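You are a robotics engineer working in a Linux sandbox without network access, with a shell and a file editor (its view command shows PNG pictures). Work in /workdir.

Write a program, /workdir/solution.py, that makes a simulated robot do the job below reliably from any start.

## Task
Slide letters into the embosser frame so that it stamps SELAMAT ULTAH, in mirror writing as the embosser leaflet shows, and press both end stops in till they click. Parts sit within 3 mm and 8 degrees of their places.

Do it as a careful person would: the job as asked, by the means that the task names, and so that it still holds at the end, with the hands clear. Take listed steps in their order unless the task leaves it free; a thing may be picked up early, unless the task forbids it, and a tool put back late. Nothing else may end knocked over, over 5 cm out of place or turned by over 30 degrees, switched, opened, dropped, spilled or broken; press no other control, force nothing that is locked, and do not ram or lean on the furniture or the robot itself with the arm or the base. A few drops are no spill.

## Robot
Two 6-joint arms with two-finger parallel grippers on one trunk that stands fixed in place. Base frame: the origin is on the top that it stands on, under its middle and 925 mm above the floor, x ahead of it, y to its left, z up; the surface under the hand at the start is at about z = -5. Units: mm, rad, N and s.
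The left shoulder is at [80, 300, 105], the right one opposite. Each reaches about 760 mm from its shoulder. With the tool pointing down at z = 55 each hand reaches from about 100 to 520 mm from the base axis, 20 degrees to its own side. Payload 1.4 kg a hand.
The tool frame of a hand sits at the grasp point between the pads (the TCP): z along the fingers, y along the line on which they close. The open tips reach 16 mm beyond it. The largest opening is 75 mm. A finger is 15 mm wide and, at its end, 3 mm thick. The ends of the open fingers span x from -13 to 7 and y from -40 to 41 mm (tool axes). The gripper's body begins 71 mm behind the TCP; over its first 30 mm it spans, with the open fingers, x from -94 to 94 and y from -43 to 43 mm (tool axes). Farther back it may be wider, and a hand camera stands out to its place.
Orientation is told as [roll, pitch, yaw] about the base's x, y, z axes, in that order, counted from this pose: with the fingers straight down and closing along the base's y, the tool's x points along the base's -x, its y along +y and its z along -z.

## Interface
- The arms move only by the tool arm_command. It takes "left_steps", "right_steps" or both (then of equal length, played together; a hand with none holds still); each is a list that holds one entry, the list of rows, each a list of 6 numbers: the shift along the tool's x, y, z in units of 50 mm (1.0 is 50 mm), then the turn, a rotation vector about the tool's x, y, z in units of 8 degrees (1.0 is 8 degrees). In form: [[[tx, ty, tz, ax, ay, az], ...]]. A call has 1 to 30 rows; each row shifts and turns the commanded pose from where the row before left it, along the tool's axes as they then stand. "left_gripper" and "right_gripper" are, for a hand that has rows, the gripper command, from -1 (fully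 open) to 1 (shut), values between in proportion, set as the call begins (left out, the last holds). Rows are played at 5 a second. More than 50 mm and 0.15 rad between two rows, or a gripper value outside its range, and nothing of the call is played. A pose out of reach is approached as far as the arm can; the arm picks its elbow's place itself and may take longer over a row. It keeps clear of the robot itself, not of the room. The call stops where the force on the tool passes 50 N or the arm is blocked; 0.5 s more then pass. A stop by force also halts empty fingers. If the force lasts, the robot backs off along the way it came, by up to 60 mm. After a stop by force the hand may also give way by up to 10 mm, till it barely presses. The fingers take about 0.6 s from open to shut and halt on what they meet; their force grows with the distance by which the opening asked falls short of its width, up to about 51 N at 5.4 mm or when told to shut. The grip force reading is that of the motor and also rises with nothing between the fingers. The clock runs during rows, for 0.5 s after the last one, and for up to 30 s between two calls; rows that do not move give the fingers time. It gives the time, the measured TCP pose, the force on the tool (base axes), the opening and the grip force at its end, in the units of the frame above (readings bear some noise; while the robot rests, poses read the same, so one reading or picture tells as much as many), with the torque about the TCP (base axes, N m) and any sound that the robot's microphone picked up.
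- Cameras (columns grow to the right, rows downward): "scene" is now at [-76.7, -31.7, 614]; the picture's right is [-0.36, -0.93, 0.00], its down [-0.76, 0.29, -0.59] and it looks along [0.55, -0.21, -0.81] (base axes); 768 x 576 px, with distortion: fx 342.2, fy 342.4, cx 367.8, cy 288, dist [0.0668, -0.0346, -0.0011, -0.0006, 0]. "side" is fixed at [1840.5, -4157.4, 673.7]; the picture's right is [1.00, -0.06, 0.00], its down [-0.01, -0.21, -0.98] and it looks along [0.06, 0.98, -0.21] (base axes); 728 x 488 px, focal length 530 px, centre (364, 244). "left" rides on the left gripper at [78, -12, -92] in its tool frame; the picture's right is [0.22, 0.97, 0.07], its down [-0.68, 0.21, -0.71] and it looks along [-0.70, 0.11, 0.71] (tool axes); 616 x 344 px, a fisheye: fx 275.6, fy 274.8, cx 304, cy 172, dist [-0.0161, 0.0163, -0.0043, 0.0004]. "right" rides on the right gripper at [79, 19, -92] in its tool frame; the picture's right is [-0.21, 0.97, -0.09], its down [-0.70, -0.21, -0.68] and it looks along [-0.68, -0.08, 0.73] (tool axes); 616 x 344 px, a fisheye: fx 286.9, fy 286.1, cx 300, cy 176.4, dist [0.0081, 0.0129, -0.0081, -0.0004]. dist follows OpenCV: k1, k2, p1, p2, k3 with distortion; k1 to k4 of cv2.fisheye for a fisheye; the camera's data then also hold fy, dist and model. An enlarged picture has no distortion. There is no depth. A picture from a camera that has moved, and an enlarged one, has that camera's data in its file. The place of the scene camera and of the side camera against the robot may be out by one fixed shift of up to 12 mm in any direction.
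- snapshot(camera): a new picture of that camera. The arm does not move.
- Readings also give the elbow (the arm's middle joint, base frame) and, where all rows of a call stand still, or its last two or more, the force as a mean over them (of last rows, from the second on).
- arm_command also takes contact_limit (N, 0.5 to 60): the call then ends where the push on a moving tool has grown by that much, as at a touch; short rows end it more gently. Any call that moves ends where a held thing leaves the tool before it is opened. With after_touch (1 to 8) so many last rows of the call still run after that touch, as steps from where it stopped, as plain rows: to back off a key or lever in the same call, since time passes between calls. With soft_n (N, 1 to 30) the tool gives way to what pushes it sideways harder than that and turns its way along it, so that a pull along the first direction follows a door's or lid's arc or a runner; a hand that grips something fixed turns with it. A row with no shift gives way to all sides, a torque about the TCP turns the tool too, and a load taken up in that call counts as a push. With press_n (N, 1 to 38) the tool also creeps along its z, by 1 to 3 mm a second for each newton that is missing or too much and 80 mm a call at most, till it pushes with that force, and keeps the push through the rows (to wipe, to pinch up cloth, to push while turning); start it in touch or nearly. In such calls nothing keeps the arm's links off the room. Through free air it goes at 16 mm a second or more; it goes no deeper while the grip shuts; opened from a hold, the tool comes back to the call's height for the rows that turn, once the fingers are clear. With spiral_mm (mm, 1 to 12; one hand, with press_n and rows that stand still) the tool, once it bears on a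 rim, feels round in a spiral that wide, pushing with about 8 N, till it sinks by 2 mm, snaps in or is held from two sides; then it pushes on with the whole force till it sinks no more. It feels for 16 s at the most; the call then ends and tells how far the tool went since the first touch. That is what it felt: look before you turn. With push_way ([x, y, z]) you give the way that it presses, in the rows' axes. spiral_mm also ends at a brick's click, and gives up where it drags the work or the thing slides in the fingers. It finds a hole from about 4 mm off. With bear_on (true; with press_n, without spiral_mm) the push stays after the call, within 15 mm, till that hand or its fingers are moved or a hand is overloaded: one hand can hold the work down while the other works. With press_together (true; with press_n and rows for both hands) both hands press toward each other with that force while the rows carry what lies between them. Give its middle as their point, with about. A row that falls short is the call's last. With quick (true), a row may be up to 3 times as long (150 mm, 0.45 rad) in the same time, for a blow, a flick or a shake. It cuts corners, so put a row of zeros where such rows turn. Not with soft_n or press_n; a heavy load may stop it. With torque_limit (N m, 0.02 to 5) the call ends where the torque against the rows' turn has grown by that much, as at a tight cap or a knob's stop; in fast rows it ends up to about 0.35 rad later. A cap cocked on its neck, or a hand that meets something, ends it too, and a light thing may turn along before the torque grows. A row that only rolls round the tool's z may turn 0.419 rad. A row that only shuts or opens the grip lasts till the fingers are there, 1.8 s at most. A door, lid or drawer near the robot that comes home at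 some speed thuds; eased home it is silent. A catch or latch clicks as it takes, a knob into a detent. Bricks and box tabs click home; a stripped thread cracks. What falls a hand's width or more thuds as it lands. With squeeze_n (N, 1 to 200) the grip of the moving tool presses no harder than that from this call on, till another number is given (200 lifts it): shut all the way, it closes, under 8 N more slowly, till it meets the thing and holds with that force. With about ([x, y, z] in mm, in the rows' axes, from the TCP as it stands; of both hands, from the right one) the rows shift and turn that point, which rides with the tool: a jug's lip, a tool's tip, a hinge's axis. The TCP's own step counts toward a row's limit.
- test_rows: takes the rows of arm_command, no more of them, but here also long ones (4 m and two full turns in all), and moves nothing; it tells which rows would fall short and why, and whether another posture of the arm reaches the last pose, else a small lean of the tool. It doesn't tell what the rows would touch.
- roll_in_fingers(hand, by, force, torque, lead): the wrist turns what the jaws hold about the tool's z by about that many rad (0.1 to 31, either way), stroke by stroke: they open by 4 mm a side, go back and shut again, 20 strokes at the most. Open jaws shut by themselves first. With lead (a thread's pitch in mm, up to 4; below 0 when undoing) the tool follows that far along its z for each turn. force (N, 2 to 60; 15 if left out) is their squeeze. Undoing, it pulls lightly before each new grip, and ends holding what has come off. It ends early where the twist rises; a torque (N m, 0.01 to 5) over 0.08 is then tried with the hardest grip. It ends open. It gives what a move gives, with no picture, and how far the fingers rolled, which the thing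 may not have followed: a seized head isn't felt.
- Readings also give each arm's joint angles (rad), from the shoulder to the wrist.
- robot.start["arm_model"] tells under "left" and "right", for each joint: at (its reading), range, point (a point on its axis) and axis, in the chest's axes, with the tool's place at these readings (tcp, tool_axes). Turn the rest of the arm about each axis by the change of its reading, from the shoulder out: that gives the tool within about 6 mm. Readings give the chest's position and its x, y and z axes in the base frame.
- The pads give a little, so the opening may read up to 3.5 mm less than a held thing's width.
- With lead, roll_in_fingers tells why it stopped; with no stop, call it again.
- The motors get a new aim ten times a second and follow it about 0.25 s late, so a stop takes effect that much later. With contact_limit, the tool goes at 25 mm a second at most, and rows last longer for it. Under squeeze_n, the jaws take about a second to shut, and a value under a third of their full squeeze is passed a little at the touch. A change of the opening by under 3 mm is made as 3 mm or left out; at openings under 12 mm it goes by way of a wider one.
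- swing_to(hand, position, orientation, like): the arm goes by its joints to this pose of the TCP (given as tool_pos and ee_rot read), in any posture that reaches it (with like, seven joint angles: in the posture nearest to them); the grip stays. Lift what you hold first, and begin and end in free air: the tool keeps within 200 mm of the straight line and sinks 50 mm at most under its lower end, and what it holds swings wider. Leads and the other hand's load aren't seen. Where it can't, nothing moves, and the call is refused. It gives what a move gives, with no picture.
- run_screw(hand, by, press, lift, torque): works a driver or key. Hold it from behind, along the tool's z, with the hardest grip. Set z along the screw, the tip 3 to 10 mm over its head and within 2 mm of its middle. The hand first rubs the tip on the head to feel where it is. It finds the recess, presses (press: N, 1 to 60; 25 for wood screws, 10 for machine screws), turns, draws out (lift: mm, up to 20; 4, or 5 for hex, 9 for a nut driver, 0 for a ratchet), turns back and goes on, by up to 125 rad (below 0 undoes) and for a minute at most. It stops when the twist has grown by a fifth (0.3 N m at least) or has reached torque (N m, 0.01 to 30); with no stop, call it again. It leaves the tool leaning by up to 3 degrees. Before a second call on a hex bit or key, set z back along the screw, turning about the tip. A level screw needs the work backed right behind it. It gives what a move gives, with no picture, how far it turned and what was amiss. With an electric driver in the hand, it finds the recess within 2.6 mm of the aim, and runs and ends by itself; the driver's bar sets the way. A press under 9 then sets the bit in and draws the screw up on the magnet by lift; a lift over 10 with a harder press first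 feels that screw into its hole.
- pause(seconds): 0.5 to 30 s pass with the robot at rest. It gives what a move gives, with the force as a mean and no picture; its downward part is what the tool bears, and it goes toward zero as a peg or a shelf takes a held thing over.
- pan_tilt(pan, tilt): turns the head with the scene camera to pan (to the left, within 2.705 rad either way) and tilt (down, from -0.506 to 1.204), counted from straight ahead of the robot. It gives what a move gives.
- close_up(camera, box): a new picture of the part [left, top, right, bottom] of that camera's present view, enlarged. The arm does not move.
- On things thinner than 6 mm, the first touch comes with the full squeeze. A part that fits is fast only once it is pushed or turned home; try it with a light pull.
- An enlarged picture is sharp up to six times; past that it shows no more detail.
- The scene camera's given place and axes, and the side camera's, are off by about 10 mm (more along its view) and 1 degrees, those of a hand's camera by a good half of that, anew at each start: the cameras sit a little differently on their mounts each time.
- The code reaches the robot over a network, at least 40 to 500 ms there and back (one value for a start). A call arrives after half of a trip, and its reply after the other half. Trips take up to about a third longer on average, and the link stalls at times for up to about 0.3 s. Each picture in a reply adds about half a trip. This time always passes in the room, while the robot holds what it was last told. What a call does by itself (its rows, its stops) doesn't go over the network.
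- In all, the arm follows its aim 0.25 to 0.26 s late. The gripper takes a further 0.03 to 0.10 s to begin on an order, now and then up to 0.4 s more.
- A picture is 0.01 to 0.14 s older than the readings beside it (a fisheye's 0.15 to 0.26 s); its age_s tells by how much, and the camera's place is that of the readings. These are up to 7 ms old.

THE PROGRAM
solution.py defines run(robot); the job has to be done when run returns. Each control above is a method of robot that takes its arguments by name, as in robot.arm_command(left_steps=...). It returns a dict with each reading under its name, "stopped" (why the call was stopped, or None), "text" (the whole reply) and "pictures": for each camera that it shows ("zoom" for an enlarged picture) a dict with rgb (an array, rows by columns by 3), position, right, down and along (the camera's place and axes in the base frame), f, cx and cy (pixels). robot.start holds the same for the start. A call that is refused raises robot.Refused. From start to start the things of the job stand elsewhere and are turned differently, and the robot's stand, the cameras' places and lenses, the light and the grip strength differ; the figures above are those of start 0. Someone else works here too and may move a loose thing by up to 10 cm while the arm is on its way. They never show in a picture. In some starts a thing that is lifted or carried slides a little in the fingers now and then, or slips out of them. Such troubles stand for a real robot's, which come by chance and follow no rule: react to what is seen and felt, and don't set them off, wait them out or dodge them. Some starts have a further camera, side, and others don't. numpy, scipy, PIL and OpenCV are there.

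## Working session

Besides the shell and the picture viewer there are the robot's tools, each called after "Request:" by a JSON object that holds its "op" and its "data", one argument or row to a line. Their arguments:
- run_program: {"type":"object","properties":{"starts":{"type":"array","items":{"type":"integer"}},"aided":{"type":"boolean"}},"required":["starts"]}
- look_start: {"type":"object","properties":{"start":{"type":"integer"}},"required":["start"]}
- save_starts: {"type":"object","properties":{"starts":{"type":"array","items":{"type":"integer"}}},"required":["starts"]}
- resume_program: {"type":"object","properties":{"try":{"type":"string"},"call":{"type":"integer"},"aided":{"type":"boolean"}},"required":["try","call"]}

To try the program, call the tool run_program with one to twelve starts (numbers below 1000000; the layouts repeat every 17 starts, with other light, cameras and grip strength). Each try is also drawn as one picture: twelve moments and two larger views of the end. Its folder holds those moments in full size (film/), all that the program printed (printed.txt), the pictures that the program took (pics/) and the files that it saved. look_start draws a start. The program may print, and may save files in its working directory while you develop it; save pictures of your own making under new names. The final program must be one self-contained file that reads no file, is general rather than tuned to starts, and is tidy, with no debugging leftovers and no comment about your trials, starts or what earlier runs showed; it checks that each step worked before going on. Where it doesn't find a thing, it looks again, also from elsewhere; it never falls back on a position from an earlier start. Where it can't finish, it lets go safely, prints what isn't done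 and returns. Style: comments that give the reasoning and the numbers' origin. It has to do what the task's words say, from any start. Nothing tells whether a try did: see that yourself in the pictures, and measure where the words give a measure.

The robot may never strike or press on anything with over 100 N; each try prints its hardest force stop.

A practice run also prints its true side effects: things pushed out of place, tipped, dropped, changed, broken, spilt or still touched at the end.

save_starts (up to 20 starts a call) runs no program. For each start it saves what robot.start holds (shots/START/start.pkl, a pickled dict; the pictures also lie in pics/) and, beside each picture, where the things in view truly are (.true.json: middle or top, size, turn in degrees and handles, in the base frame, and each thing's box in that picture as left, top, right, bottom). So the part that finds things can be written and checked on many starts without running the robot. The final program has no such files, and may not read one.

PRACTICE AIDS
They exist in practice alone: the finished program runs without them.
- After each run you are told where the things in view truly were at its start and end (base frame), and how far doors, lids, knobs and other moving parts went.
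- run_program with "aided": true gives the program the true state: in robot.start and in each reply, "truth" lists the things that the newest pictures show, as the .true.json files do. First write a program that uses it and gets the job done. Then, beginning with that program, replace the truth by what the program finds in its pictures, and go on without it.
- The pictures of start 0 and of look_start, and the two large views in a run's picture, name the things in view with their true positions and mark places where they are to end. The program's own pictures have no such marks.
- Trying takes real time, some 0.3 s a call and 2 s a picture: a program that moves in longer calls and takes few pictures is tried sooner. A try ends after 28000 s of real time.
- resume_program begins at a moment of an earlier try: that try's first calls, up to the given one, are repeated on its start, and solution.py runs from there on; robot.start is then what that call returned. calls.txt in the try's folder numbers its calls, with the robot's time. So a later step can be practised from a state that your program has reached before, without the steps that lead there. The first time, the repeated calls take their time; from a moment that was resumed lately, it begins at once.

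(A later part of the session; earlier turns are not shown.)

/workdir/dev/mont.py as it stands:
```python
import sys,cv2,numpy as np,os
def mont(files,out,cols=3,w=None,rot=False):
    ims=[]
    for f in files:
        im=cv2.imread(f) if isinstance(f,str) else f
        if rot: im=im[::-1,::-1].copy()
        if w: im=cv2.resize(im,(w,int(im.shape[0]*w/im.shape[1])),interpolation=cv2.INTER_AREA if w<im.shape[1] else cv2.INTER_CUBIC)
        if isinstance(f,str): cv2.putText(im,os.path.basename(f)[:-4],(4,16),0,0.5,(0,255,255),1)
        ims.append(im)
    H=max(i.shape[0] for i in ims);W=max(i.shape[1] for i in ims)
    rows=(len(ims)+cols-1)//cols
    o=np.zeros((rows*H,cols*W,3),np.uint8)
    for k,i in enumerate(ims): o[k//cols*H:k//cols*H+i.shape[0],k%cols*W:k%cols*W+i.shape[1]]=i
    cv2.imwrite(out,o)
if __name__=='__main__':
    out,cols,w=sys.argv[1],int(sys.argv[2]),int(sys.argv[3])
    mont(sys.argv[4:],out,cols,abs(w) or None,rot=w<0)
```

View /workdir/view/a.png

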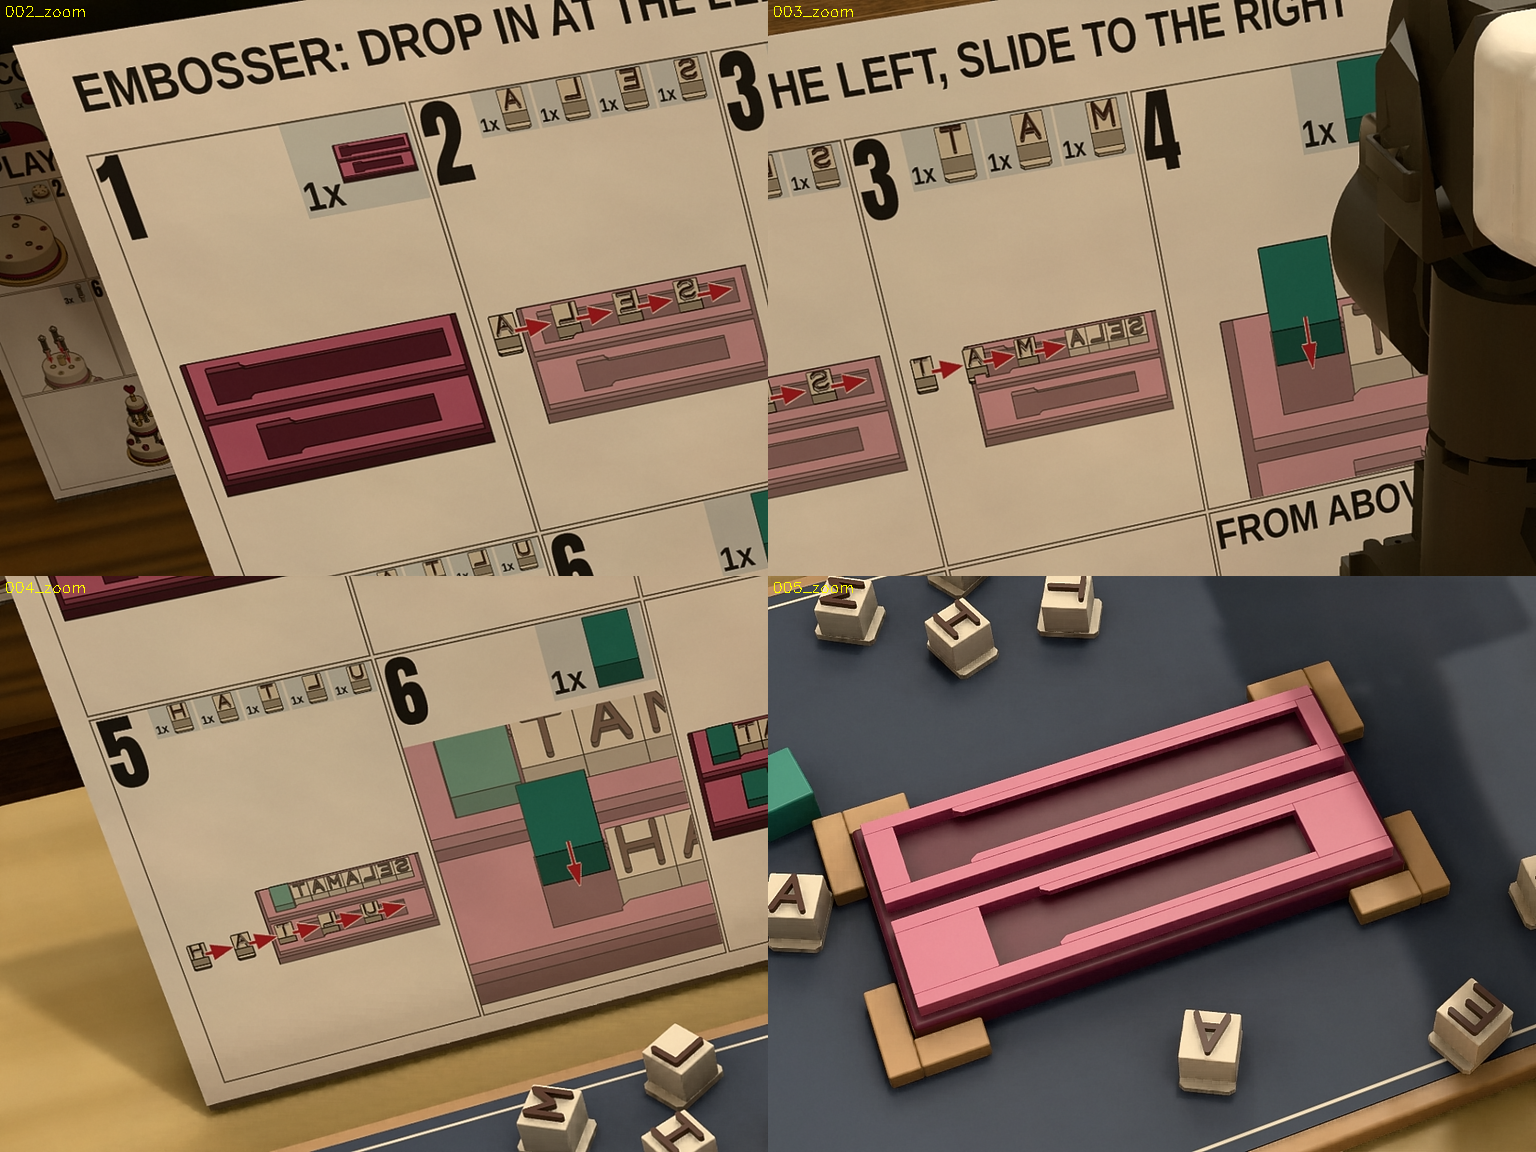

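View /workdir/view/b.png

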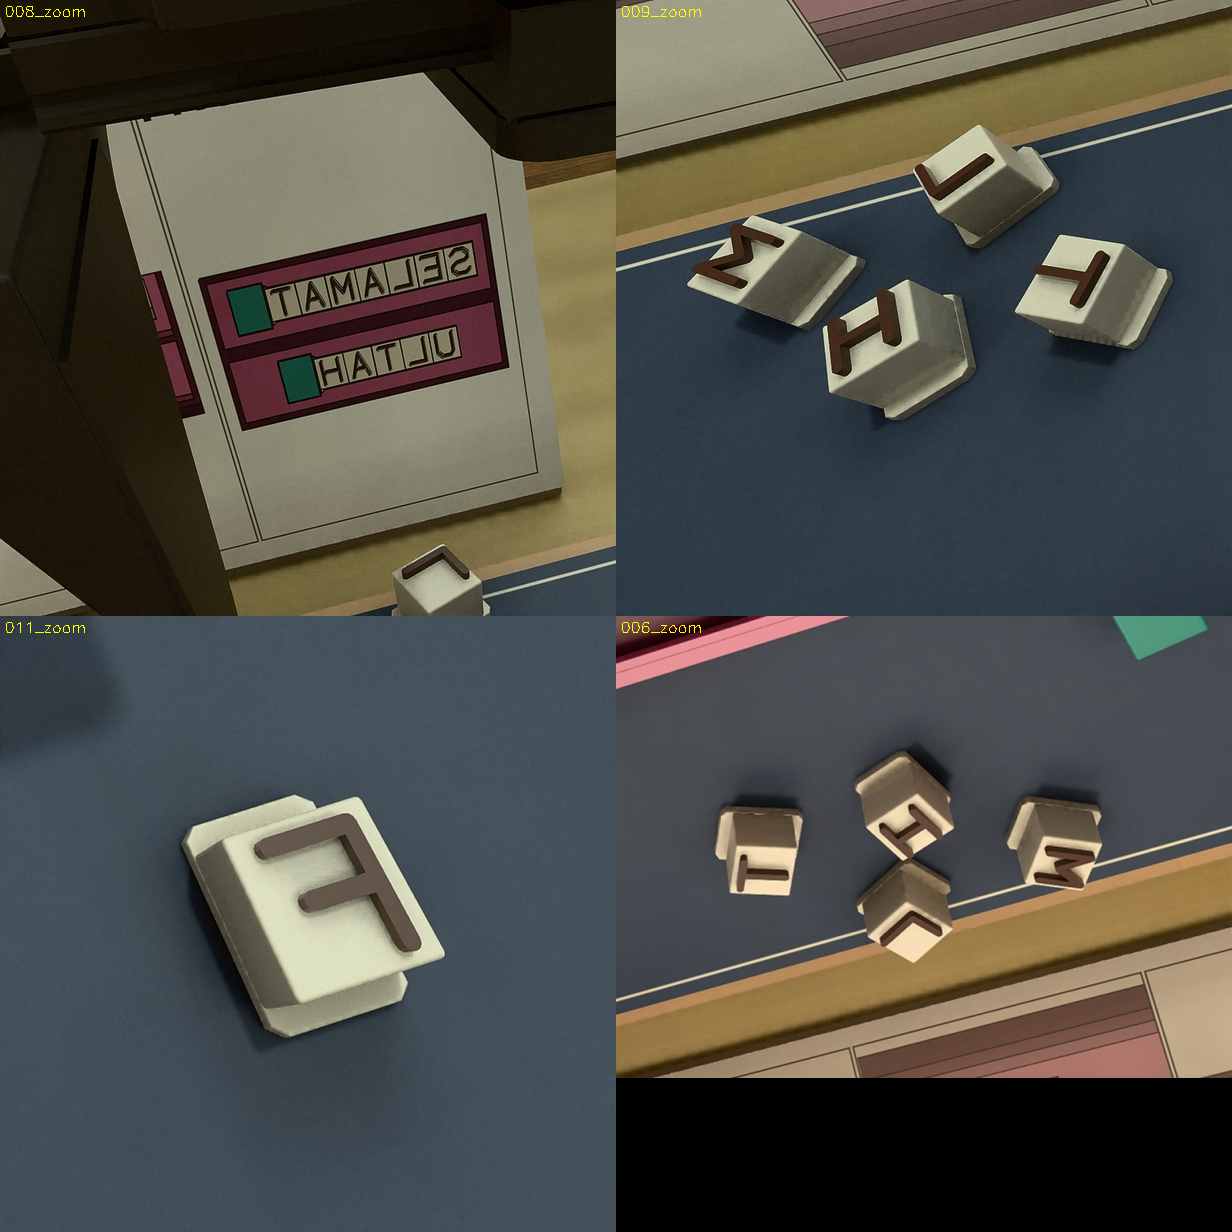

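```bash
cd /workdir; ls . dev runs view; cat solution.py | head -5; python3 - <<'E'
import pickle,json,numpy as np
from scipy.spatial.transform import Rotation as Ro
np.set_printoptions(precision=2,suppress=True,linewidth=200)
R0=np.diag([-1.,1,-1])
for s in range(17):
    d=pickle.load(open(f'shots/{s}/start.pkl','rb'))
    for h in('left','right'):
        p=d['pictures'][h]
        R=Ro.from_euler('xyz',d[h+'_ee_rot']).as_matrix()@R0
        print(s,h,d[h+'_tool_pos'],R.T@(p['position']-d[h+'_tool_pos']),R.T@p['right'],R.T@p['along'],p['f'],p['cx'],p['cy'],p.get('model'),p['rgb'].shape[:2])
E
```

```text
.:
dev
pics
runs
shots
solution.py
start0
view

dev:
mont.py
ov.py

runs:
002_start0

view:
a.png
b.png
starts0.png
starts1.png
starts2.png
import numpy as np, cv2, json, time
def run(robot):
    s=robot.start
    print(s.get('truth'))
    print([m for m in dir(robot) if not m.startswith('_')])
0 left [397.9, 294.7, 106.6] [ 77.72 -11.27 -91.92] [0.22 0.97 0.07] [-0.7   0.11  0.71] 275.6 304.0 172.0 fisheye (344, 616)
0 right [398.0, -294.1, 126.3] [ 79.71  20.27 -91.68] [-0.21  0.97 -0.08] [-0.68 -0.09  0.73] 286.9 300.0 176.4 fisheye (344, 616)
1 left [397.0, 294.7, 113.3] [ 75.18 -19.97 -90.49] [0.24 0.97 0.07] [-0.63  0.1   0.77] 264.4 311.1 173.9 fisheye (344, 616)
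1 right [397.1, -295.2, 118.8] [ 85.21  11.86 -90.59] [-0.23  0.97  0.04] [-0.58 -0.17  0.8 ] 256.2 323.9 169.9 fisheye (344, 616)
2 left [397.2, 295.1, 108.6] [ 82.83 -19.77 -92.71] [0.24 0.97 0.01] [-0.58  0.13  0.81] 259.8 309.0 176.6 fisheye (344, 616)
2 right [399.2, -295.8, 127.5] [ 85.12  20.69 -91.76] [-0.24  0.97  0.03] [-0.59 -0.17  0.79] 251.5 307.9 173.5 fisheye (344, 616)
3 left [396.7, 295.0, 112.7] [ 80.98 -10.34 -91.55] [0.21 0.98 0.01] [-0.6   0.12  0.79] 263.4 296.2 161.7 fisheye (344, 616)
3 right [397.7, -294.3, 118.9] [ 81.53  20.57 -91.51] [-0.25  0.97  0.  ] [-0.6  -0.16  0.78] 267.9 309.3 173.2 fisheye (344, 616)
4 left [397.2, 294.9, 109.2] [ 81.44 -19.53 -89.27] [0.12 0.99 0.  ] [-0.63  0.07  0.77] 267.3 302.4 169.6 fisheye (344, 616)
4 right [398.6, -294.9, 117.9] [ 77.92  11.24 -87.96] [-0.28  0.96 -0.06] [-0.65 -0.15  0.74] 250.6 300.4 169.3 fisheye (344, 616)
5 left [395.6, 295.7, 112.5] [ 78.63 -12.2  -89.49] [ 0.24  0.97 -0.05] [-0.59  0.19  0.78] 282.0 313.6 173.7 fisheye (344, 616)
5 right [397.1, -295.8, 118.2] [ 80.44  18.97 -89.46] [-0.23  0.97 -0.08] [-0.7  -0.11  0.71] 271.8 310.7 170.1 fisheye (344, 616)
6 left [397.6, 295.5, 112.6] [ 81.73 -18.17 -93.24] [ 0.18  0.98 -0.07] [-0.66  0.17  0.74] 274.5 307.2 173.6 fisheye (344, 616)
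6 right [397.0, -295.0, 118.7] [ 77.51  20.99 -87.4 ] [-0.12  0.99  0.03] [-0.67 -0.1   0.73] 287.8 306.7 180.3 fisheye (344, 616)
7 left [397.1, 294.4, 105.7] [ 80.29 -20.71 -91.26] [0.13 0.99 0.  ] [-0.61  0.08  0.79] 273.5 320.0 170.1 fisheye (344, 616)
7 right [398.2, -295.2, 118.7] [ 74.43  20.96 -88.55] [-0.23  0.97  0.03] [-0.63 -0.17  0.76] 278.2 300.5 169.1 fisheye (344, 616)
8 left [395.7, 295.4, 112.0] [ 75.7 -17.4 -88.9] [0.2  0.98 0.06] [-0.71  0.1   0.69] 289.4 300.9 173.4 fisheye (344, 616)
8 right [396.4, -295.0, 118.3] [ 79.08  16.1  -87.18] [-0.14  0.99  0.05] [-0.68 -0.13  0.72] 264.6 309.7 174.4 fisheye (344, 616)
9 left [398.6, 294.9, 126.3] [ 80.59 -11.91 -89.03] [ 0.1   0.99 -0.02] [-0.59  0.07  0.8 ] 268.4 305.4 161.7 fisheye (344, 616)
9 right [395.4, -294.9, 125.8] [ 86.73  17.37 -92.67] [-0.23  0.97  0.05] [-0.57 -0.17  0.81] 275.8 296.5 177.3 fisheye (344, 616)
10 left [394.1, 295.3, 112.1] [ 78.67 -16.82 -91.69] [ 0.13  0.99 -0.02] [-0.66  0.1   0.74] 265.4 300.7 161.7 fisheye (344, 616)
10 right [396.9, -295.2, 118.5] [ 72.66  17.95 -87.04] [-0.17  0.98  0.12] [-0.65 -0.2   0.74] 286.9 311.4 177.3 fisheye (344, 616)
11 left [396.6, 294.8, 121.3] [ 79.11 -11.18 -93.41] [0.23 0.97 0.09] [-0.6   0.07  0.79] 272.8 325.1 179.5 fisheye (344, 616)
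11 right [399.3, -295.3, 126.3] [ 76.73  14.45 -88.99] [-0.26  0.97  0.  ] [-0.59 -0.16  0.79] 270.2 313.2 175.3 fisheye (344, 616)
12 left [397.1, 296.4, 104.6] [ 77.87 -17.4  -92.32] [0.15 0.99 0.03] [-0.66  0.08  0.75] 277.4 316.0 161.7 fisheye (344, 616)
12 right [397.1, -294.8, 118.9] [ 79.03  14.62 -90.94] [-0.19  0.98 -0.07] [-0.7  -0.08  0.71] 258.6 319.2 161.7 fisheye (344, 616)
13 left [396.6, 295.5, 112.5] [ 78.85 -16.12 -88.35] [ 0.14  0.99 -0.05] [-0.69  0.13  0.71] 279.5 298.5 168.4 fisheye (344, 616)
13 right [398.7, -295.2, 118.8] [ 77.32  18.62 -93.18] [-0.23  0.97  0.02] [-0.67 -0.18  0.72] 272.4 315.9 168.1 fisheye (344, 616)
14 left [396.9, 295.2, 112.1] [ 84.78  -9.85 -90.89] [ 0.29  0.96 -0.01] [-0.59  0.19  0.79] 277.9 315.9 176.5 fisheye (344, 616)
14 right [396.9, -295.3, 118.4] [ 77.07  17.57 -88.14] [-0.2   0.98  0.02] [-0.61 -0.14  0.78] 268.7 300.1 173.9 fisheye (344, 616)
15 left [396.7, 295.4, 112.3] [ 83.85 -10.38 -89.55] [0.21 0.98 0.06] [-0.7   0.11  0.7 ] 267.9 289.5 169.8 fisheye (344, 616)
15 right [397.3, -295.3, 118.5] [ 79.83  17.18 -88.33] [-0.18  0.98  0.03] [-0.62 -0.14  0.77] 289.4 311.2 167.6 fisheye (344, 616)
16 left [396.0, 295.2, 113.2] [ 77.33 -19.09 -93.38] [0.2  0.98 0.08] [-0.67  0.08  0.74] 287.4 311.6 174.1 fisheye (344, 616)
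16 right [397.7, -295.8, 118.7] [ 76.18  19.52 -89.11] [-0.16  0.99  0.02] [-0.7  -0.13  0.7 ] 271.0 321.9 166.8 fisheye (344, 616)
```

```bash
cd /workdir; cat > dev/rec.py <<'E'
import pickle as _pk, time as _tm
class Rec:
    """dev only: logs every call and reply"""
    def __init__(s,robot):
        s._r=robot; s.start=robot.start; s.Refused=robot.Refused; s._f=open('log.pkl','wb'); s.n=0
        s._put('start',{},robot.start,0)
    def _put(s,name,kw,r,dt):
        q={k:v for k,v in r.items() if k!='pictures'}
        q['pictures']={c:{a:b for a,b in p.items() if a!='rgb'} for c,p in r.get('pictures',{}).items()}
        _pk.dump((s.n,name,kw,q,dt),s._f); s._f.flush()
    def note(s,**kw):
        _pk.dump((s.n,'note',kw,{},0),s._f); s._f.flush()
    def __getattr__(s,name):
        f=getattr(s._r,name)
        def g(**kw):
            t=_tm.time(); s.n+=1
            try: r=f(**kw)
            except s.Refused as e:
                s._put(name,kw,{'refused':str(e)},_tm.time()-t); raise
            s._put(name,kw,r,_tm.time()-t); return r
        return g
E
cat > dev/logs.py <<'E'
import pickle,glob,cv2,numpy as np,os
np.set_printoptions(precision=2,suppress=True,linewidth=200)
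def rundir(k):
    return sorted(glob.glob(f'/workdir/runs/{int(k):03d}_*'))[0]
def load(k):
    f=open(glob.glob(rundir(k)+'/**/log.pkl',recursive=True)[0],'rb'); o=[]
    while True:
        try: o.append(pickle.load(f))
        except EOFError: return o
E
cat dev/rec.py > solution.py; cat >> solution.py <<'E'
import numpy as np
def run(robot):
    robot=Rec(robot)
    def mv(d,n=1,z=0,**k):
        row=[d[0]/50/n,d[1]/50/n,d[2]/50/n]+[a/8/n for a in (list(d[3:])+[0,0,0])[:3]]
        return robot.arm_command(right_steps=[[row]*n+[[0]*6]*z],**k)
    mv([0,0,0]); mv([0,0,0])
    robot.swing_to(hand='right',position=[330,-200,90],orientation=[0,0,0])
    mv([0,0,0]); mv([0,0,0]); robot.pause(seconds=2)
    for ax in range(3):
        for sg,n in((1,5),(-1,10),(1,5)):
            for i in range(n):
                d=[0,0,0]; d[ax]=2*sg; mv(d)
    for ax in range(3):
        for sg in(-1,1):
            d=[0,0,0]; d[ax]=30*sg; mv(d,3); mv([0,0,0])
    for ax in range(3,6):
        for sg in(1,1,-1,-1,-1,-1,1,1):
            d=[0]*6; d[ax]=1.5*sg; mv(d)
    for box in([0,0,616,344],[128,0,472,344],[80,0,520,344],[200,50,400,250],[100,-100,500,300]):
        try: robot.close_up(camera='right',box=box)
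        except robot.Refused as e: print(e)
    for g in(-0.5,0,0.3,0.6,1):
        mv([0,0,0],right_gripper=g)
        robot.close_up(camera='right',box=[128,0,472,344])
    robot.snapshot(camera='right')
    robot.close_up(camera='scene',box=[300,150,460,300])
E
```

```text
(no output)
```

Request:
{"op": "run_program", "data": {
  "starts": [0],
  "aided": true
}}

```text
start 0: the program ran to its end; ended at 118 s after 119 calls; force stops 0; side effects: none; picture: runs/003_start0/film.png
truly, at the start (base frame, mm): letter s tile middle [365.0, 113.0, 21.0], turned 98.0 degrees; letter e tile middle [179.0, -221.0, 21.0], turned -156.0 degrees; letter l tile middle [494.0, -303.0, 21.0], turned 20.0 degrees; letter a tile middle [323.0, 10.0, 21.0], turned -114.0 degrees; letter m tile middle [471.0, -45.0, 21.0], turned -31.0 degrees; letter a tile middle [205.0, -123.0, 21.0], turned 63.0 degrees; letter t tile middle [223.0, -277.0, 21.0], turned 178.0 degrees; letter u tile middle [273.0, 197.0, 21.0], turned -159.0 degrees; letter a tile middle [408.0, -390.0, 21.0], turned -45.0 degrees; letter l tile middle [483.0, -101.0, 21.0], turned -147.0 degrees; letter t tile middle [438.0, -140.0, 21.0], turned 156.0 degrees; letter h tile middle [437.0, -89.0, 21.0], turned 112.0 degrees; end stop middle [464.0, 71.0, 19.0], turned 126.0 degrees; end stop middle [382.0, 5.0, 19.0], turned 100.0 degrees; letter f tile middle [326.0, -348.0, 21.0], turned -89.0 degrees; embosser board middle [334.0, -122.0, 7.0], turned -89.0 degrees
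truly, at the end (base frame, mm): letter s tile middle [365.0, 113.0, 21.0], turned 98.0 degrees; letter e tile middle [179.0, -221.0, 21.0], turned -156.0 degrees; letter a tile middle [323.0, 10.0, 21.0], turned -114.0 degrees; letter m tile middle [471.0, -45.0, 21.0], turned -31.0 degrees; letter a tile middle [205.0, -123.0, 21.0], turned 63.0 degrees; letter t tile middle [223.0, -277.0, 21.0], turned 178.0 degrees; letter u tile middle [273.0, 197.0, 21.0], turned -159.0 degrees; letter a tile middle [408.0, -390.0, 21.0], turned -45.0 degrees; letter l tile middle [483.0, -101.0, 21.0], turned -147.0 degrees; letter t tile middle [438.0, -140.0, 21.0], turned 156.0 degrees; letter h tile middle [437.0, -89.0, 21.0], turned 112.0 degrees; end stop middle [464.0, 71.0, 19.0], turned 126.0 degrees; end stop middle [382.0, 5.0, 19.0], turned 100.0 degrees; embosser frame middle [302.0, -122.0, 20.0], turned -89.0 degrees; embosser board middle [334.0, -122.0, 7.0], turned -89.0 degrees; letter f tile middle [326.0, -348.0, 21.0], turned -89.0 degrees
-100 is not a number from 0 to 344
```

```bash
cd /workdir; ls runs/003_start0 runs/003_start0/pics; cd dev; python3 - <<'E'
from logs import *
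L=load(3)
for n,name,kw,r,dt in L:
    if 'right_tool_pos' in r:
        rows=np.array(kw.get('right_steps',[[[0]*6]])[0]).sum(0)*[50,50,50,8,8,8]
        print(n,name[:5],' '.join('%g'%round(x,1) for x in rows),'|',*r['right_tool_pos'],'|',*[int(round(1000*x)) for x in r['right_ee_rot']],'|',*[int(round(1000*x)) for i,x in enumerate(r['right_joint angles']) if i!=2],'|',*r['right_ft_force'], r['right_finger_gap'] if n>105 else '')
    elif r.get('pictures'): p=list(r['pictures'].values())[0]; print(n,kw,p['f'],p['cx'],p['cy'],round(dt,1))
print(np.mean([l[4] for l in L if l[1]=='arm_command']))
E
```

```text
runs/003_start0:
calls.txt
film
film.png
log.pkl
pics
printed.txt
solution.py

runs/003_start0/pics:
000_left.json
000_left.png
000_right.json
000_right.png
000_scene.json
000_scene.png
000_side.json
000_side.png
122_zoom.json
122_zoom.png
123_zoom.json
123_zoom.png
124_zoom.json
124_zoom.png
125_zoom.json
125_zoom.png
127_zoom.json
127_zoom.png
130_zoom.json
130_zoom.png
132_zoom.json
132_zoom.png
134_zoom.json
134_zoom.png
136_zoom.json
136_zoom.png
137_right.json
137_right.png
138_zoom.json
138_zoom.png
0 start 0 0 0 0 0 0 | 398.0 -294.1 126.3 | 9 3 -2 | 10 436 1286 1422 1560 12 | 0.5 -0.1 -0.2 
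1 arm_c 0 0 0 0 0 0 | 398.0 -293.8 126.3 | 11 3 -2 | 12 436 1286 1422 1560 12 | 0.0 -0.3 0.0 
2 arm_c 0 0 0 0 0 0 | 398.0 -293.8 126.3 | 11 3 -2 | 12 436 1286 1422 1560 12 | -0.7 0.9 -0.7 
3 swing 0 0 0 0 0 0 | 330.7 -199.3 89.5 | 3 10 3 | 307 239 1700 1211 1564 302 | 3.9 0.8 0.5 
4 arm_c 0 0 0 0 0 0 | 330.4 -199.2 89.3 | 5 12 5 | 307 239 1700 1211 1562 302 | 3.3 2.0 0.9 
5 arm_c 0 0 0 0 0 0 | 330.4 -199.2 89.3 | 5 12 5 | 307 239 1700 1211 1562 302 | 2.6 0.4 1.4 
6 pause 0 0 0 0 0 0 | 330.4 -199.2 89.3 | 5 12 5 | 307 239 1700 1211 1562 302 | 1.9 -0.1 0.5 
7 arm_c 2 0 0 0 0 0 | 328.6 -199.9 88.1 | 4 16 5 | 307 236 1712 1208 1562 302 | 5.0 1.7 1.1 
8 arm_c 2 0 0 0 0 0 | 326.8 -199.9 88.4 | 4 16 5 | 307 229 1717 1208 1562 302 | 2.5 1.2 0.3 
9 arm_c 2 0 0 0 0 0 | 325.3 -200.0 88.4 | 4 16 5 | 309 222 1726 1206 1562 304 | 4.1 0.4 0.7 
10 arm_c 2 0 0 0 0 0 | 322.1 -201.0 88.4 | 4 16 3 | 309 209 1740 1204 1562 305 | 2.5 1.0 0.4 
11 arm_c 2 0 0 0 0 0 | 320.1 -201.0 88.0 | 4 16 3 | 311 204 1751 1201 1562 307 | 3.0 -0.4 -0.1 
12 arm_c -2 0 0 0 0 0 | 319.9 -201.2 87.8 | 4 17 3 | 311 204 1751 1201 1562 307 | 0.4 -0.4 0.3 
13 arm_c -2 0 0 0 0 0 | 321.0 -201.0 88.2 | 5 12 4 | 311 206 1747 1201 1562 307 | -1.2 -0.8 -0.8 
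14 arm_c -2 0 0 0 0 0 | 323.4 -200.8 89.5 | 7 7 3 | 309 206 1740 1201 1562 305 | -1.5 -1.5 -0.9 
15 arm_c -2 0 0 0 0 0 | 326.0 -200.2 89.9 | 7 4 2 | 307 211 1730 1199 1562 305 | -3.4 -1.2 -0.5 
16 arm_c -2 0 0 0 0 0 | 327.9 -199.3 90.6 | 9 -2 3 | 309 216 1723 1199 1562 305 | -1.2 -0.6 -0.4 
17 arm_c -2 0 0 0 0 0 | 330.5 -199.4 90.6 | 9 -2 2 | 305 225 1712 1201 1562 305 | -3.6 -0.8 -1.5 
18 arm_c -2 0 0 0 0 0 | 332.1 -199.1 89.6 | 9 0 0 | 305 232 1705 1201 1562 305 | -3.5 -1.1 -1.4 
19 arm_c -2 0 0 0 0 0 | 334.9 -198.9 90.9 | 9 -4 0 | 304 239 1691 1204 1562 304 | -3.8 -1.1 -1.8 
20 arm_c -2 0 0 0 0 0 | 336.5 -198.2 90.9 | 9 -4 0 | 304 246 1682 1208 1562 304 | -3.0 0.2 -0.8 
21 arm_c -2 0 0 0 0 0 | 339.0 -197.9 90.5 | 9 -4 0 | 302 255 1674 1208 1562 304 | -1.0 -0.3 -1.0 
22 arm_c 2 0 0 0 0 0 | 339.0 -197.5 90.6 | 11 -4 0 | 304 255 1674 1208 1562 304 | 0.7 0.3 0.5 
23 arm_c 2 0 0 0 0 0 | 337.0 -197.7 89.5 | 9 2 0 | 305 255 1679 1208 1562 304 | 4.3 0.3 0.6 
24 arm_c 2 0 0 0 0 0 | 335.5 -198.1 88.4 | 7 7 0 | 305 255 1684 1208 1562 305 | 1.9 0.2 0.4 
25 arm_c 2 0 0 0 0 0 | 332.7 -198.5 87.8 | 5 12 2 | 307 248 1696 1208 1562 305 | 3.3 1.1 0.3 
26 arm_c 2 0 0 0 0 0 | 331.0 -198.8 88.0 | 4 14 2 | 307 243 1702 1208 1562 305 | 3.4 1.5 1.7 
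27 arm_c 0 2 0 0 0 0 | 330.7 -198.1 88.2 | 4 14 4 | 309 243 1702 1210 1562 305 | 2.3 0.1 0.1 
28 arm_c 0 2 0 0 0 0 | 330.1 -196.9 88.0 | 4 14 2 | 312 244 1702 1210 1562 311 | 2.1 0.3 0.9 
29 arm_c 0 2 0 0 0 0 | 329.6 -194.8 87.8 | 4 14 4 | 319 244 1702 1208 1562 318 | 1.4 0.4 -0.2 
30 arm_c 0 2 0 0 0 0 | 329.3 -193.7 87.9 | 4 14 4 | 323 244 1702 1208 1562 321 | 0.7 -0.6 -1.6 
31 arm_c 0 2 0 0 0 0 | 328.8 -191.0 87.3 | 4 14 4 | 332 244 1702 1208 1562 328 | -1.1 -1.2 -1.7 
32 arm_c 0 -2 0 0 0 0 | 328.7 -191.5 87.7 | 5 14 4 | 330 244 1702 1208 1562 326 | 0.5 -0.8 -0.8 
33 arm_c 0 -2 0 0 0 0 | 329.1 -192.5 87.7 | 4 14 0 | 326 244 1702 1208 1562 326 | 1.6 0.1 -0.3 
34 arm_c 0 -2 0 0 0 0 | 329.1 -193.2 87.7 | 4 14 0 | 325 244 1702 1208 1562 325 | 1.0 1.0 0.0 
35 arm_c 0 -2 0 0 0 0 | 329.7 -194.8 87.9 | 5 12 -2 | 319 243 1702 1208 1562 321 | 1.9 1.0 -0.3 
36 arm_c 0 -2 0 0 0 0 | 330.0 -196.7 88.1 | 6 14 -2 | 314 243 1702 1208 1562 316 | 2.8 1.7 0.1 
37 arm_c 0 -2 0 0 0 0 | 329.9 -199.0 88.2 | 4 14 -4 | 307 239 1705 1208 1562 309 | 2.0 1.0 0.8 
38 arm_c 0 -2 0 0 0 0 | 329.9 -200.5 88.5 | 5 12 -2 | 302 237 1707 1210 1562 305 | 3.8 1.6 0.5 
39 arm_c 0 -2 0 0 0 0 | 329.4 -202.9 87.6 | 3 16 -1 | 297 236 1714 1208 1562 298 | 1.2 1.3 0.3 
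40 arm_c 0 -2 0 0 0 0 | 329.4 -204.4 88.0 | 3 16 -1 | 291 232 1716 1206 1562 293 | 2.6 0.4 0.1 
41 arm_c 0 -2 0 0 0 0 | 329.2 -206.7 88.2 | 3 16 -1 | 286 230 1717 1208 1562 286 | 1.5 2.1 0.4 
42 arm_c 0 2 0 0 0 0 | 329.0 -206.2 88.0 | 3 16 -1 | 288 230 1717 1208 1562 288 | 2.1 1.4 0.3 
43 arm_c 0 2 0 0 0 0 | 328.5 -204.7 88.0 | 4 16 2 | 291 230 1717 1208 1562 290 | 0.4 0.0 -0.4 
44 arm_c 0 2 0 0 0 0 | 328.4 -204.2 87.9 | 4 16 2 | 293 230 1717 1206 1562 290 | 1.2 -0.1 -0.1 
45 arm_c 0 2 0 0 0 0 | 328.2 -203.0 87.9 | 4 16 3 | 297 230 1717 1206 1562 293 | 0.7 -0.4 -0.7 
46 arm_c 0 2 0 0 0 0 | 327.5 -201.2 87.8 | 4 16 3 | 304 232 1717 1206 1562 300 | -0.3 -0.6 -1.0 
47 arm_c 0 0 2 0 0 0 | 329.0 -201.0 87.4 | 5 10 3 | 302 232 1717 1201 1562 298 | -0.3 -0.4 0.3 
48 arm_c 0 0 2 0 0 0 | 330.7 -200.5 86.9 | 7 4 4 | 304 232 1719 1192 1562 298 | 1.5 -0.3 0.4 
49 arm_c 0 0 2 0 0 0 | 330.5 -200.6 85.5 | 7 4 4 | 304 232 1724 1187 1562 300 | 1.1 -0.3 1.2 
50 arm_c 0 0 2 0 0 0 | 330.6 -200.2 84.1 | 9 2 4 | 304 232 1730 1180 1562 300 | 1.3 -0.7 0.3 
51 arm_c 0 0 2 0 0 0 | 330.5 -200.4 82.1 | 9 2 4 | 304 232 1737 1173 1562 300 | 1.2 -1.0 0.8 
52 arm_c 0 0 -2 0 0 0 | 330.0 -200.4 82.4 | 7 4 4 | 304 232 1737 1175 1562 300 | 0.0 -0.5 0.8 
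53 arm_c 0 0 -2 0 0 0 | 330.1 -200.7 82.5 | 7 4 4 | 302 230 1737 1175 1562 300 | 1.1 0.2 -0.4 
54 arm_c 0 0 -2 0 0 0 | 328.9 -200.2 82.9 | 7 7 3 | 304 232 1735 1180 1562 300 | -1.4 -1.2 -0.9 
55 arm_c 0 0 -2 0 0 0 | 329.1 -200.6 84.8 | 5 8 3 | 304 230 1728 1189 1562 300 | -0.7 -1.5 -1.1 
56 arm_c 0 0 -2 0 0 0 | 329.4 -200.5 86.8 | 7 7 4 | 304 230 1721 1196 1562 300 | -1.4 -0.2 -1.7 
57 arm_c 0 0 -2 0 0 0 | 329.7 -200.3 88.7 | 5 9 3 | 304 230 1712 1204 1562 300 | -1.2 0.4 -1.2 
58 arm_c 0 0 -2 0 0 0 | 329.3 -200.8 90.3 | 5 10 3 | 304 230 1707 1213 1562 300 | -0.5 0.1 -1.4 
59 arm_c 0 0 -2 0 0 0 | 328.7 -200.7 91.7 | 5 12 4 | 304 230 1702 1220 1562 300 | -0.4 -0.3 -1.0 
60 arm_c 0 0 -2 0 0 0 | 328.9 -200.3 93.3 | 5 12 4 | 304 230 1695 1225 1562 300 | -1.2 0.1 -1.8 
61 arm_c 0 0 -2 0 0 0 | 329.2 -200.4 95.4 | 5 12 4 | 304 230 1688 1234 1562 300 | -2.2 -1.1 -2.2 
62 arm_c 0 0 2 0 0 0 | 329.5 -200.5 95.4 | 5 12 4 | 304 230 1688 1234 1562 300 | 0.3 0.2 -1.1 
63 arm_c 0 0 2 0 0 0 | 329.7 -200.3 95.1 | 5 11 4 | 304 230 1688 1232 1562 300 | 1.0 0.3 0.2 
64 arm_c 0 0 2 0 0 0 | 330.3 -200.2 94.2 | 7 7 3 | 304 230 1689 1225 1562 300 | 0.9 0.5 1.1 
65 arm_c 0 0 2 0 0 0 | 330.7 -200.2 93.2 | 7 5 4 | 304 230 1695 1220 1562 300 | 0.7 0.2 0.2 
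66 arm_c 0 0 2 0 0 0 | 330.1 -200.0 91.0 | 7 7 3 | 304 230 1703 1211 1562 302 | 0.8 0.4 0.1 
67 arm_c -30 0 0 0 0 0 | 358.7 -196.5 90.5 | 10 -5 0 | 290 326 1580 1227 1562 290 | -4.2 0.2 -1.1 
68 arm_c 0 0 0 0 0 0 | 359.6 -196.2 90.1 | 10 -7 0 | 290 330 1576 1227 1562 290 | -2.7 -0.2 0.0 
69 arm_c 30 0 0 0 0 0 | 332.1 -201.2 88.2 | 4 14 2 | 300 246 1698 1211 1562 298 | 2.7 0.1 0.1 
70 arm_c 0 0 0 0 0 0 | 331.9 -201.2 88.1 | 4 15 2 | 300 246 1698 1211 1562 298 | 2.7 -0.1 0.7 
71 arm_c 0 -30 0 0 0 0 | 330.1 -227.9 88.8 | 4 14 0 | 222 213 1737 1206 1564 222 | 2.5 0.9 0.9 
72 arm_c 0 0 0 0 0 0 | 330.2 -227.9 88.7 | 4 14 -1 | 222 213 1737 1204 1564 223 | 1.4 1.7 0.8 
73 arm_c 0 30 0 0 0 0 | 327.7 -201.4 90.9 | 9 2 2 | 304 216 1721 1203 1562 300 | -0.3 -1.6 -0.2 
74 arm_c 0 0 0 0 0 0 | 327.8 -201.4 90.9 | 9 2 3 | 302 216 1721 1203 1562 300 | -2.7 -1.7 -0.5 
75 arm_c 0 0 -30 0 0 0 | 328.6 -200.9 118.5 | 7 5 4 | 304 215 1613 1316 1562 300 | -1.8 -0.4 -2.2 
76 arm_c 0 0 0 0 0 0 | 328.7 -200.9 118.5 | 7 3 4 | 304 215 1613 1314 1562 300 | -1.7 -0.7 -1.6 
77 arm_c 0 0 30 0 0 0 | 330.3 -199.7 94.3 | 11 -7 4 | 305 216 1705 1210 1562 302 | 0.7 -0.5 0.9 
78 arm_c 0 0 0 0 0 0 | 330.1 -199.7 94.3 | 11 -7 4 | 305 216 1705 1210 1562 302 | 0.0 0.0 0.8 
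79 arm_c 0 0 0 1.5 0 0 | 329.7 -200.3 92.9 | -16 -9 5 | 316 220 1705 1211 1588 311 | 0.8 0.3 0.7 
80 arm_c 0 0 0 1.5 0 0 | 328.6 -200.6 89.5 | -42 5 5 | 328 237 1702 1220 1609 323 | -4.0 -0.8 -2.4 
81 arm_c 0 0 0 -1.5 0 0 | 329.3 -199.5 89.7 | -33 2 5 | 326 237 1702 1215 1602 321 | -0.6 -0.5 0.7 
82 arm_c 0 0 0 -1.5 0 0 | 330.4 -198.8 89.7 | -12 2 2 | 318 236 1702 1211 1581 316 | 1.8 1.6 1.1 
83 arm_c 0 0 0 -1.5 0 0 | 329.4 -199.0 88.0 | 14 9 -4 | 304 230 1717 1199 1555 305 | 2.8 1.8 0.5 
84 arm_c 0 0 0 -1.5 0 0 | 329.6 -199.5 88.1 | 44 9 2 | 288 223 1726 1189 1527 288 | -0.4 1.0 -0.4 
85 arm_c 0 0 0 1.5 0 0 | 328.6 -199.4 87.9 | 33 8 4 | 293 223 1726 1192 1536 290 | 1.5 0.6 -0.6 
86 arm_c 0 0 0 1.5 0 0 | 328.3 -200.5 88.6 | 8 5 5 | 304 225 1723 1199 1560 298 | -1.9 0.3 -1.6 
87 arm_c 0 0 0 0 1.5 0 | 328.6 -200.3 91.0 | 5 21 0 | 304 239 1696 1225 1559 302 | -3.3 -0.8 -0.8 
88 arm_c 0 0 0 0 1.5 0 | 328.7 -200.5 90.1 | 0 47 0 | 300 264 1676 1250 1557 300 | -3.2 -1.2 -1.1 
89 arm_c 0 0 0 0 -1.5 0 | 330.4 -200.0 88.7 | 2 37 0 | 302 262 1681 1236 1559 302 | 2.2 0.5 2.3 
90 arm_c 0 0 0 0 -1.5 0 | 329.7 -201.1 89.1 | 0 12 2 | 304 237 1705 1211 1567 302 | 1.9 0.2 0.5 
91 arm_c 0 0 0 0 -1.5 0 | 330.3 -200.4 89.3 | 0 -12 3 | 309 218 1724 1189 1574 305 | 1.6 -0.1 0.6 
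92 arm_c 0 0 0 0 -1.5 0 | 330.0 -200.8 88.9 | 5 -37 3 | 309 192 1752 1161 1576 305 | 2.2 -0.8 0.4 
93 arm_c 0 0 0 0 1.5 0 | 328.3 -201.2 89.2 | 5 -28 -2 | 307 194 1751 1169 1574 309 | -4.3 -1.9 -1.7 
94 arm_c 0 0 0 0 1.5 0 | 329.6 -200.6 90.2 | 0 -7 0 | 307 218 1719 1197 1573 307 | -3.2 -1.7 -3.2 
95 arm_c 0 0 0 0 0 1.5 | 330.0 -200.7 90.2 | 2 -7 -19 | 304 218 1721 1196 1573 323 | -1.8 0.1 -1.0 
96 arm_c 0 0 0 0 0 1.5 | 330.1 -200.3 90.3 | 2 -7 -38 | 304 216 1721 1196 1573 340 | -1.9 -0.9 -0.8 
97 arm_c 0 0 0 0 0 -1.5 | 330.1 -200.4 90.3 | 1 -7 -30 | 304 218 1721 1196 1573 333 | -1.7 -1.7 -0.5 
98 arm_c 0 0 0 0 0 -1.5 | 330.1 -200.3 90.4 | 2 -9 -12 | 305 218 1719 1196 1573 318 | -0.9 0.0 -0.5 
99 arm_c 0 0 0 0 0 -1.5 | 330.5 -201.5 90.6 | 2 -9 21 | 307 220 1717 1197 1573 286 | -3.1 -0.9 0.1 
100 arm_c 0 0 0 0 0 -1.5 | 329.4 -201.0 90.0 | -2 -3 37 | 312 222 1717 1199 1574 274 | -2.4 -1.3 -0.6 
101 arm_c 0 0 0 0 0 1.5 | 329.7 -200.9 90.3 | 0 -5 30 | 311 222 1717 1199 1573 281 | 0.3 -0.3 0.4 
102 arm_c 0 0 0 0 0 1.5 | 329.5 -200.4 90.4 | -2 -5 7 | 311 220 1717 1201 1574 302 | 0.9 -0.3 0.6 
103 {'camera': 'right', 'box': [0, 0, 616, 344]} 143.6 307.8 307.8 1.5
104 {'camera': 'right', 'box': [128, 0, 472, 344]} 386.6 307.8 318.3 1.2
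105 {'camera': 'right', 'box': [80, 0, 520, 344]} 269.6 307.8 316.3 1.3
106 {'camera': 'right', 'box': [200, 50, 400, 250]} 792.0 307.8 394.4 1.2
108 arm_c 0 0 0 0 0 0 | 329.5 -200.6 90.4 | -2 -3 4 | 309 222 1717 1201 1573 304 | 0.5 -0.9 -0.4 56.2
109 {'camera': 'right', 'box': [128, 0, 472, 344]} 386.6 307.8 318.3 1.2
110 arm_c 0 0 0 0 0 0 | 329.4 -200.4 90.4 | -2 -3 5 | 309 222 1717 1201 1573 304 | -0.3 -0.4 -0.6 37.8
111 {'camera': 'right', 'box': [128, 0, 472, 344]} 386.6 307.8 318.3 1.4
112 arm_c 0 0 0 0 0 0 | 329.6 -200.9 90.4 | -2 -3 4 | 307 222 1717 1201 1573 304 | -1.1 -0.3 0.5 26.1
113 {'camera': 'right', 'box': [128, 0, 472, 344]} 386.6 307.8 318.3 1.1
114 arm_c 0 0 0 0 0 0 | 329.4 -200.5 90.4 | -2 -3 5 | 309 222 1717 1201 1573 304 | -0.4 -0.9 0.1 14.8
115 {'camera': 'right', 'box': [128, 0, 472, 344]} 386.6 307.8 318.3 1.2
116 arm_c 0 0 0 0 0 0 | 329.4 -200.3 90.4 | -2 -3 2 | 309 222 1717 1201 1573 307 | -0.1 -0.7 -0.4 0.0
117 {'camera': 'right', 'box': [128, 0, 472, 344]} 386.6 307.8 318.3 1.1
118 {'camera': 'right'} 286.9 300.0 176.4 1.2
119 {'camera': 'scene', 'box': [300, 150, 460, 300]} 1328.6 336.9 529.4 1.2
0.988094831648327
```

```bash
cd /workdir; P=runs/003_start0/pics; python3 dev/mont.py view/a.png 3 -616 $P/{122,124,123,132,136,138}_zoom.png
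```

```text
(no output)
```

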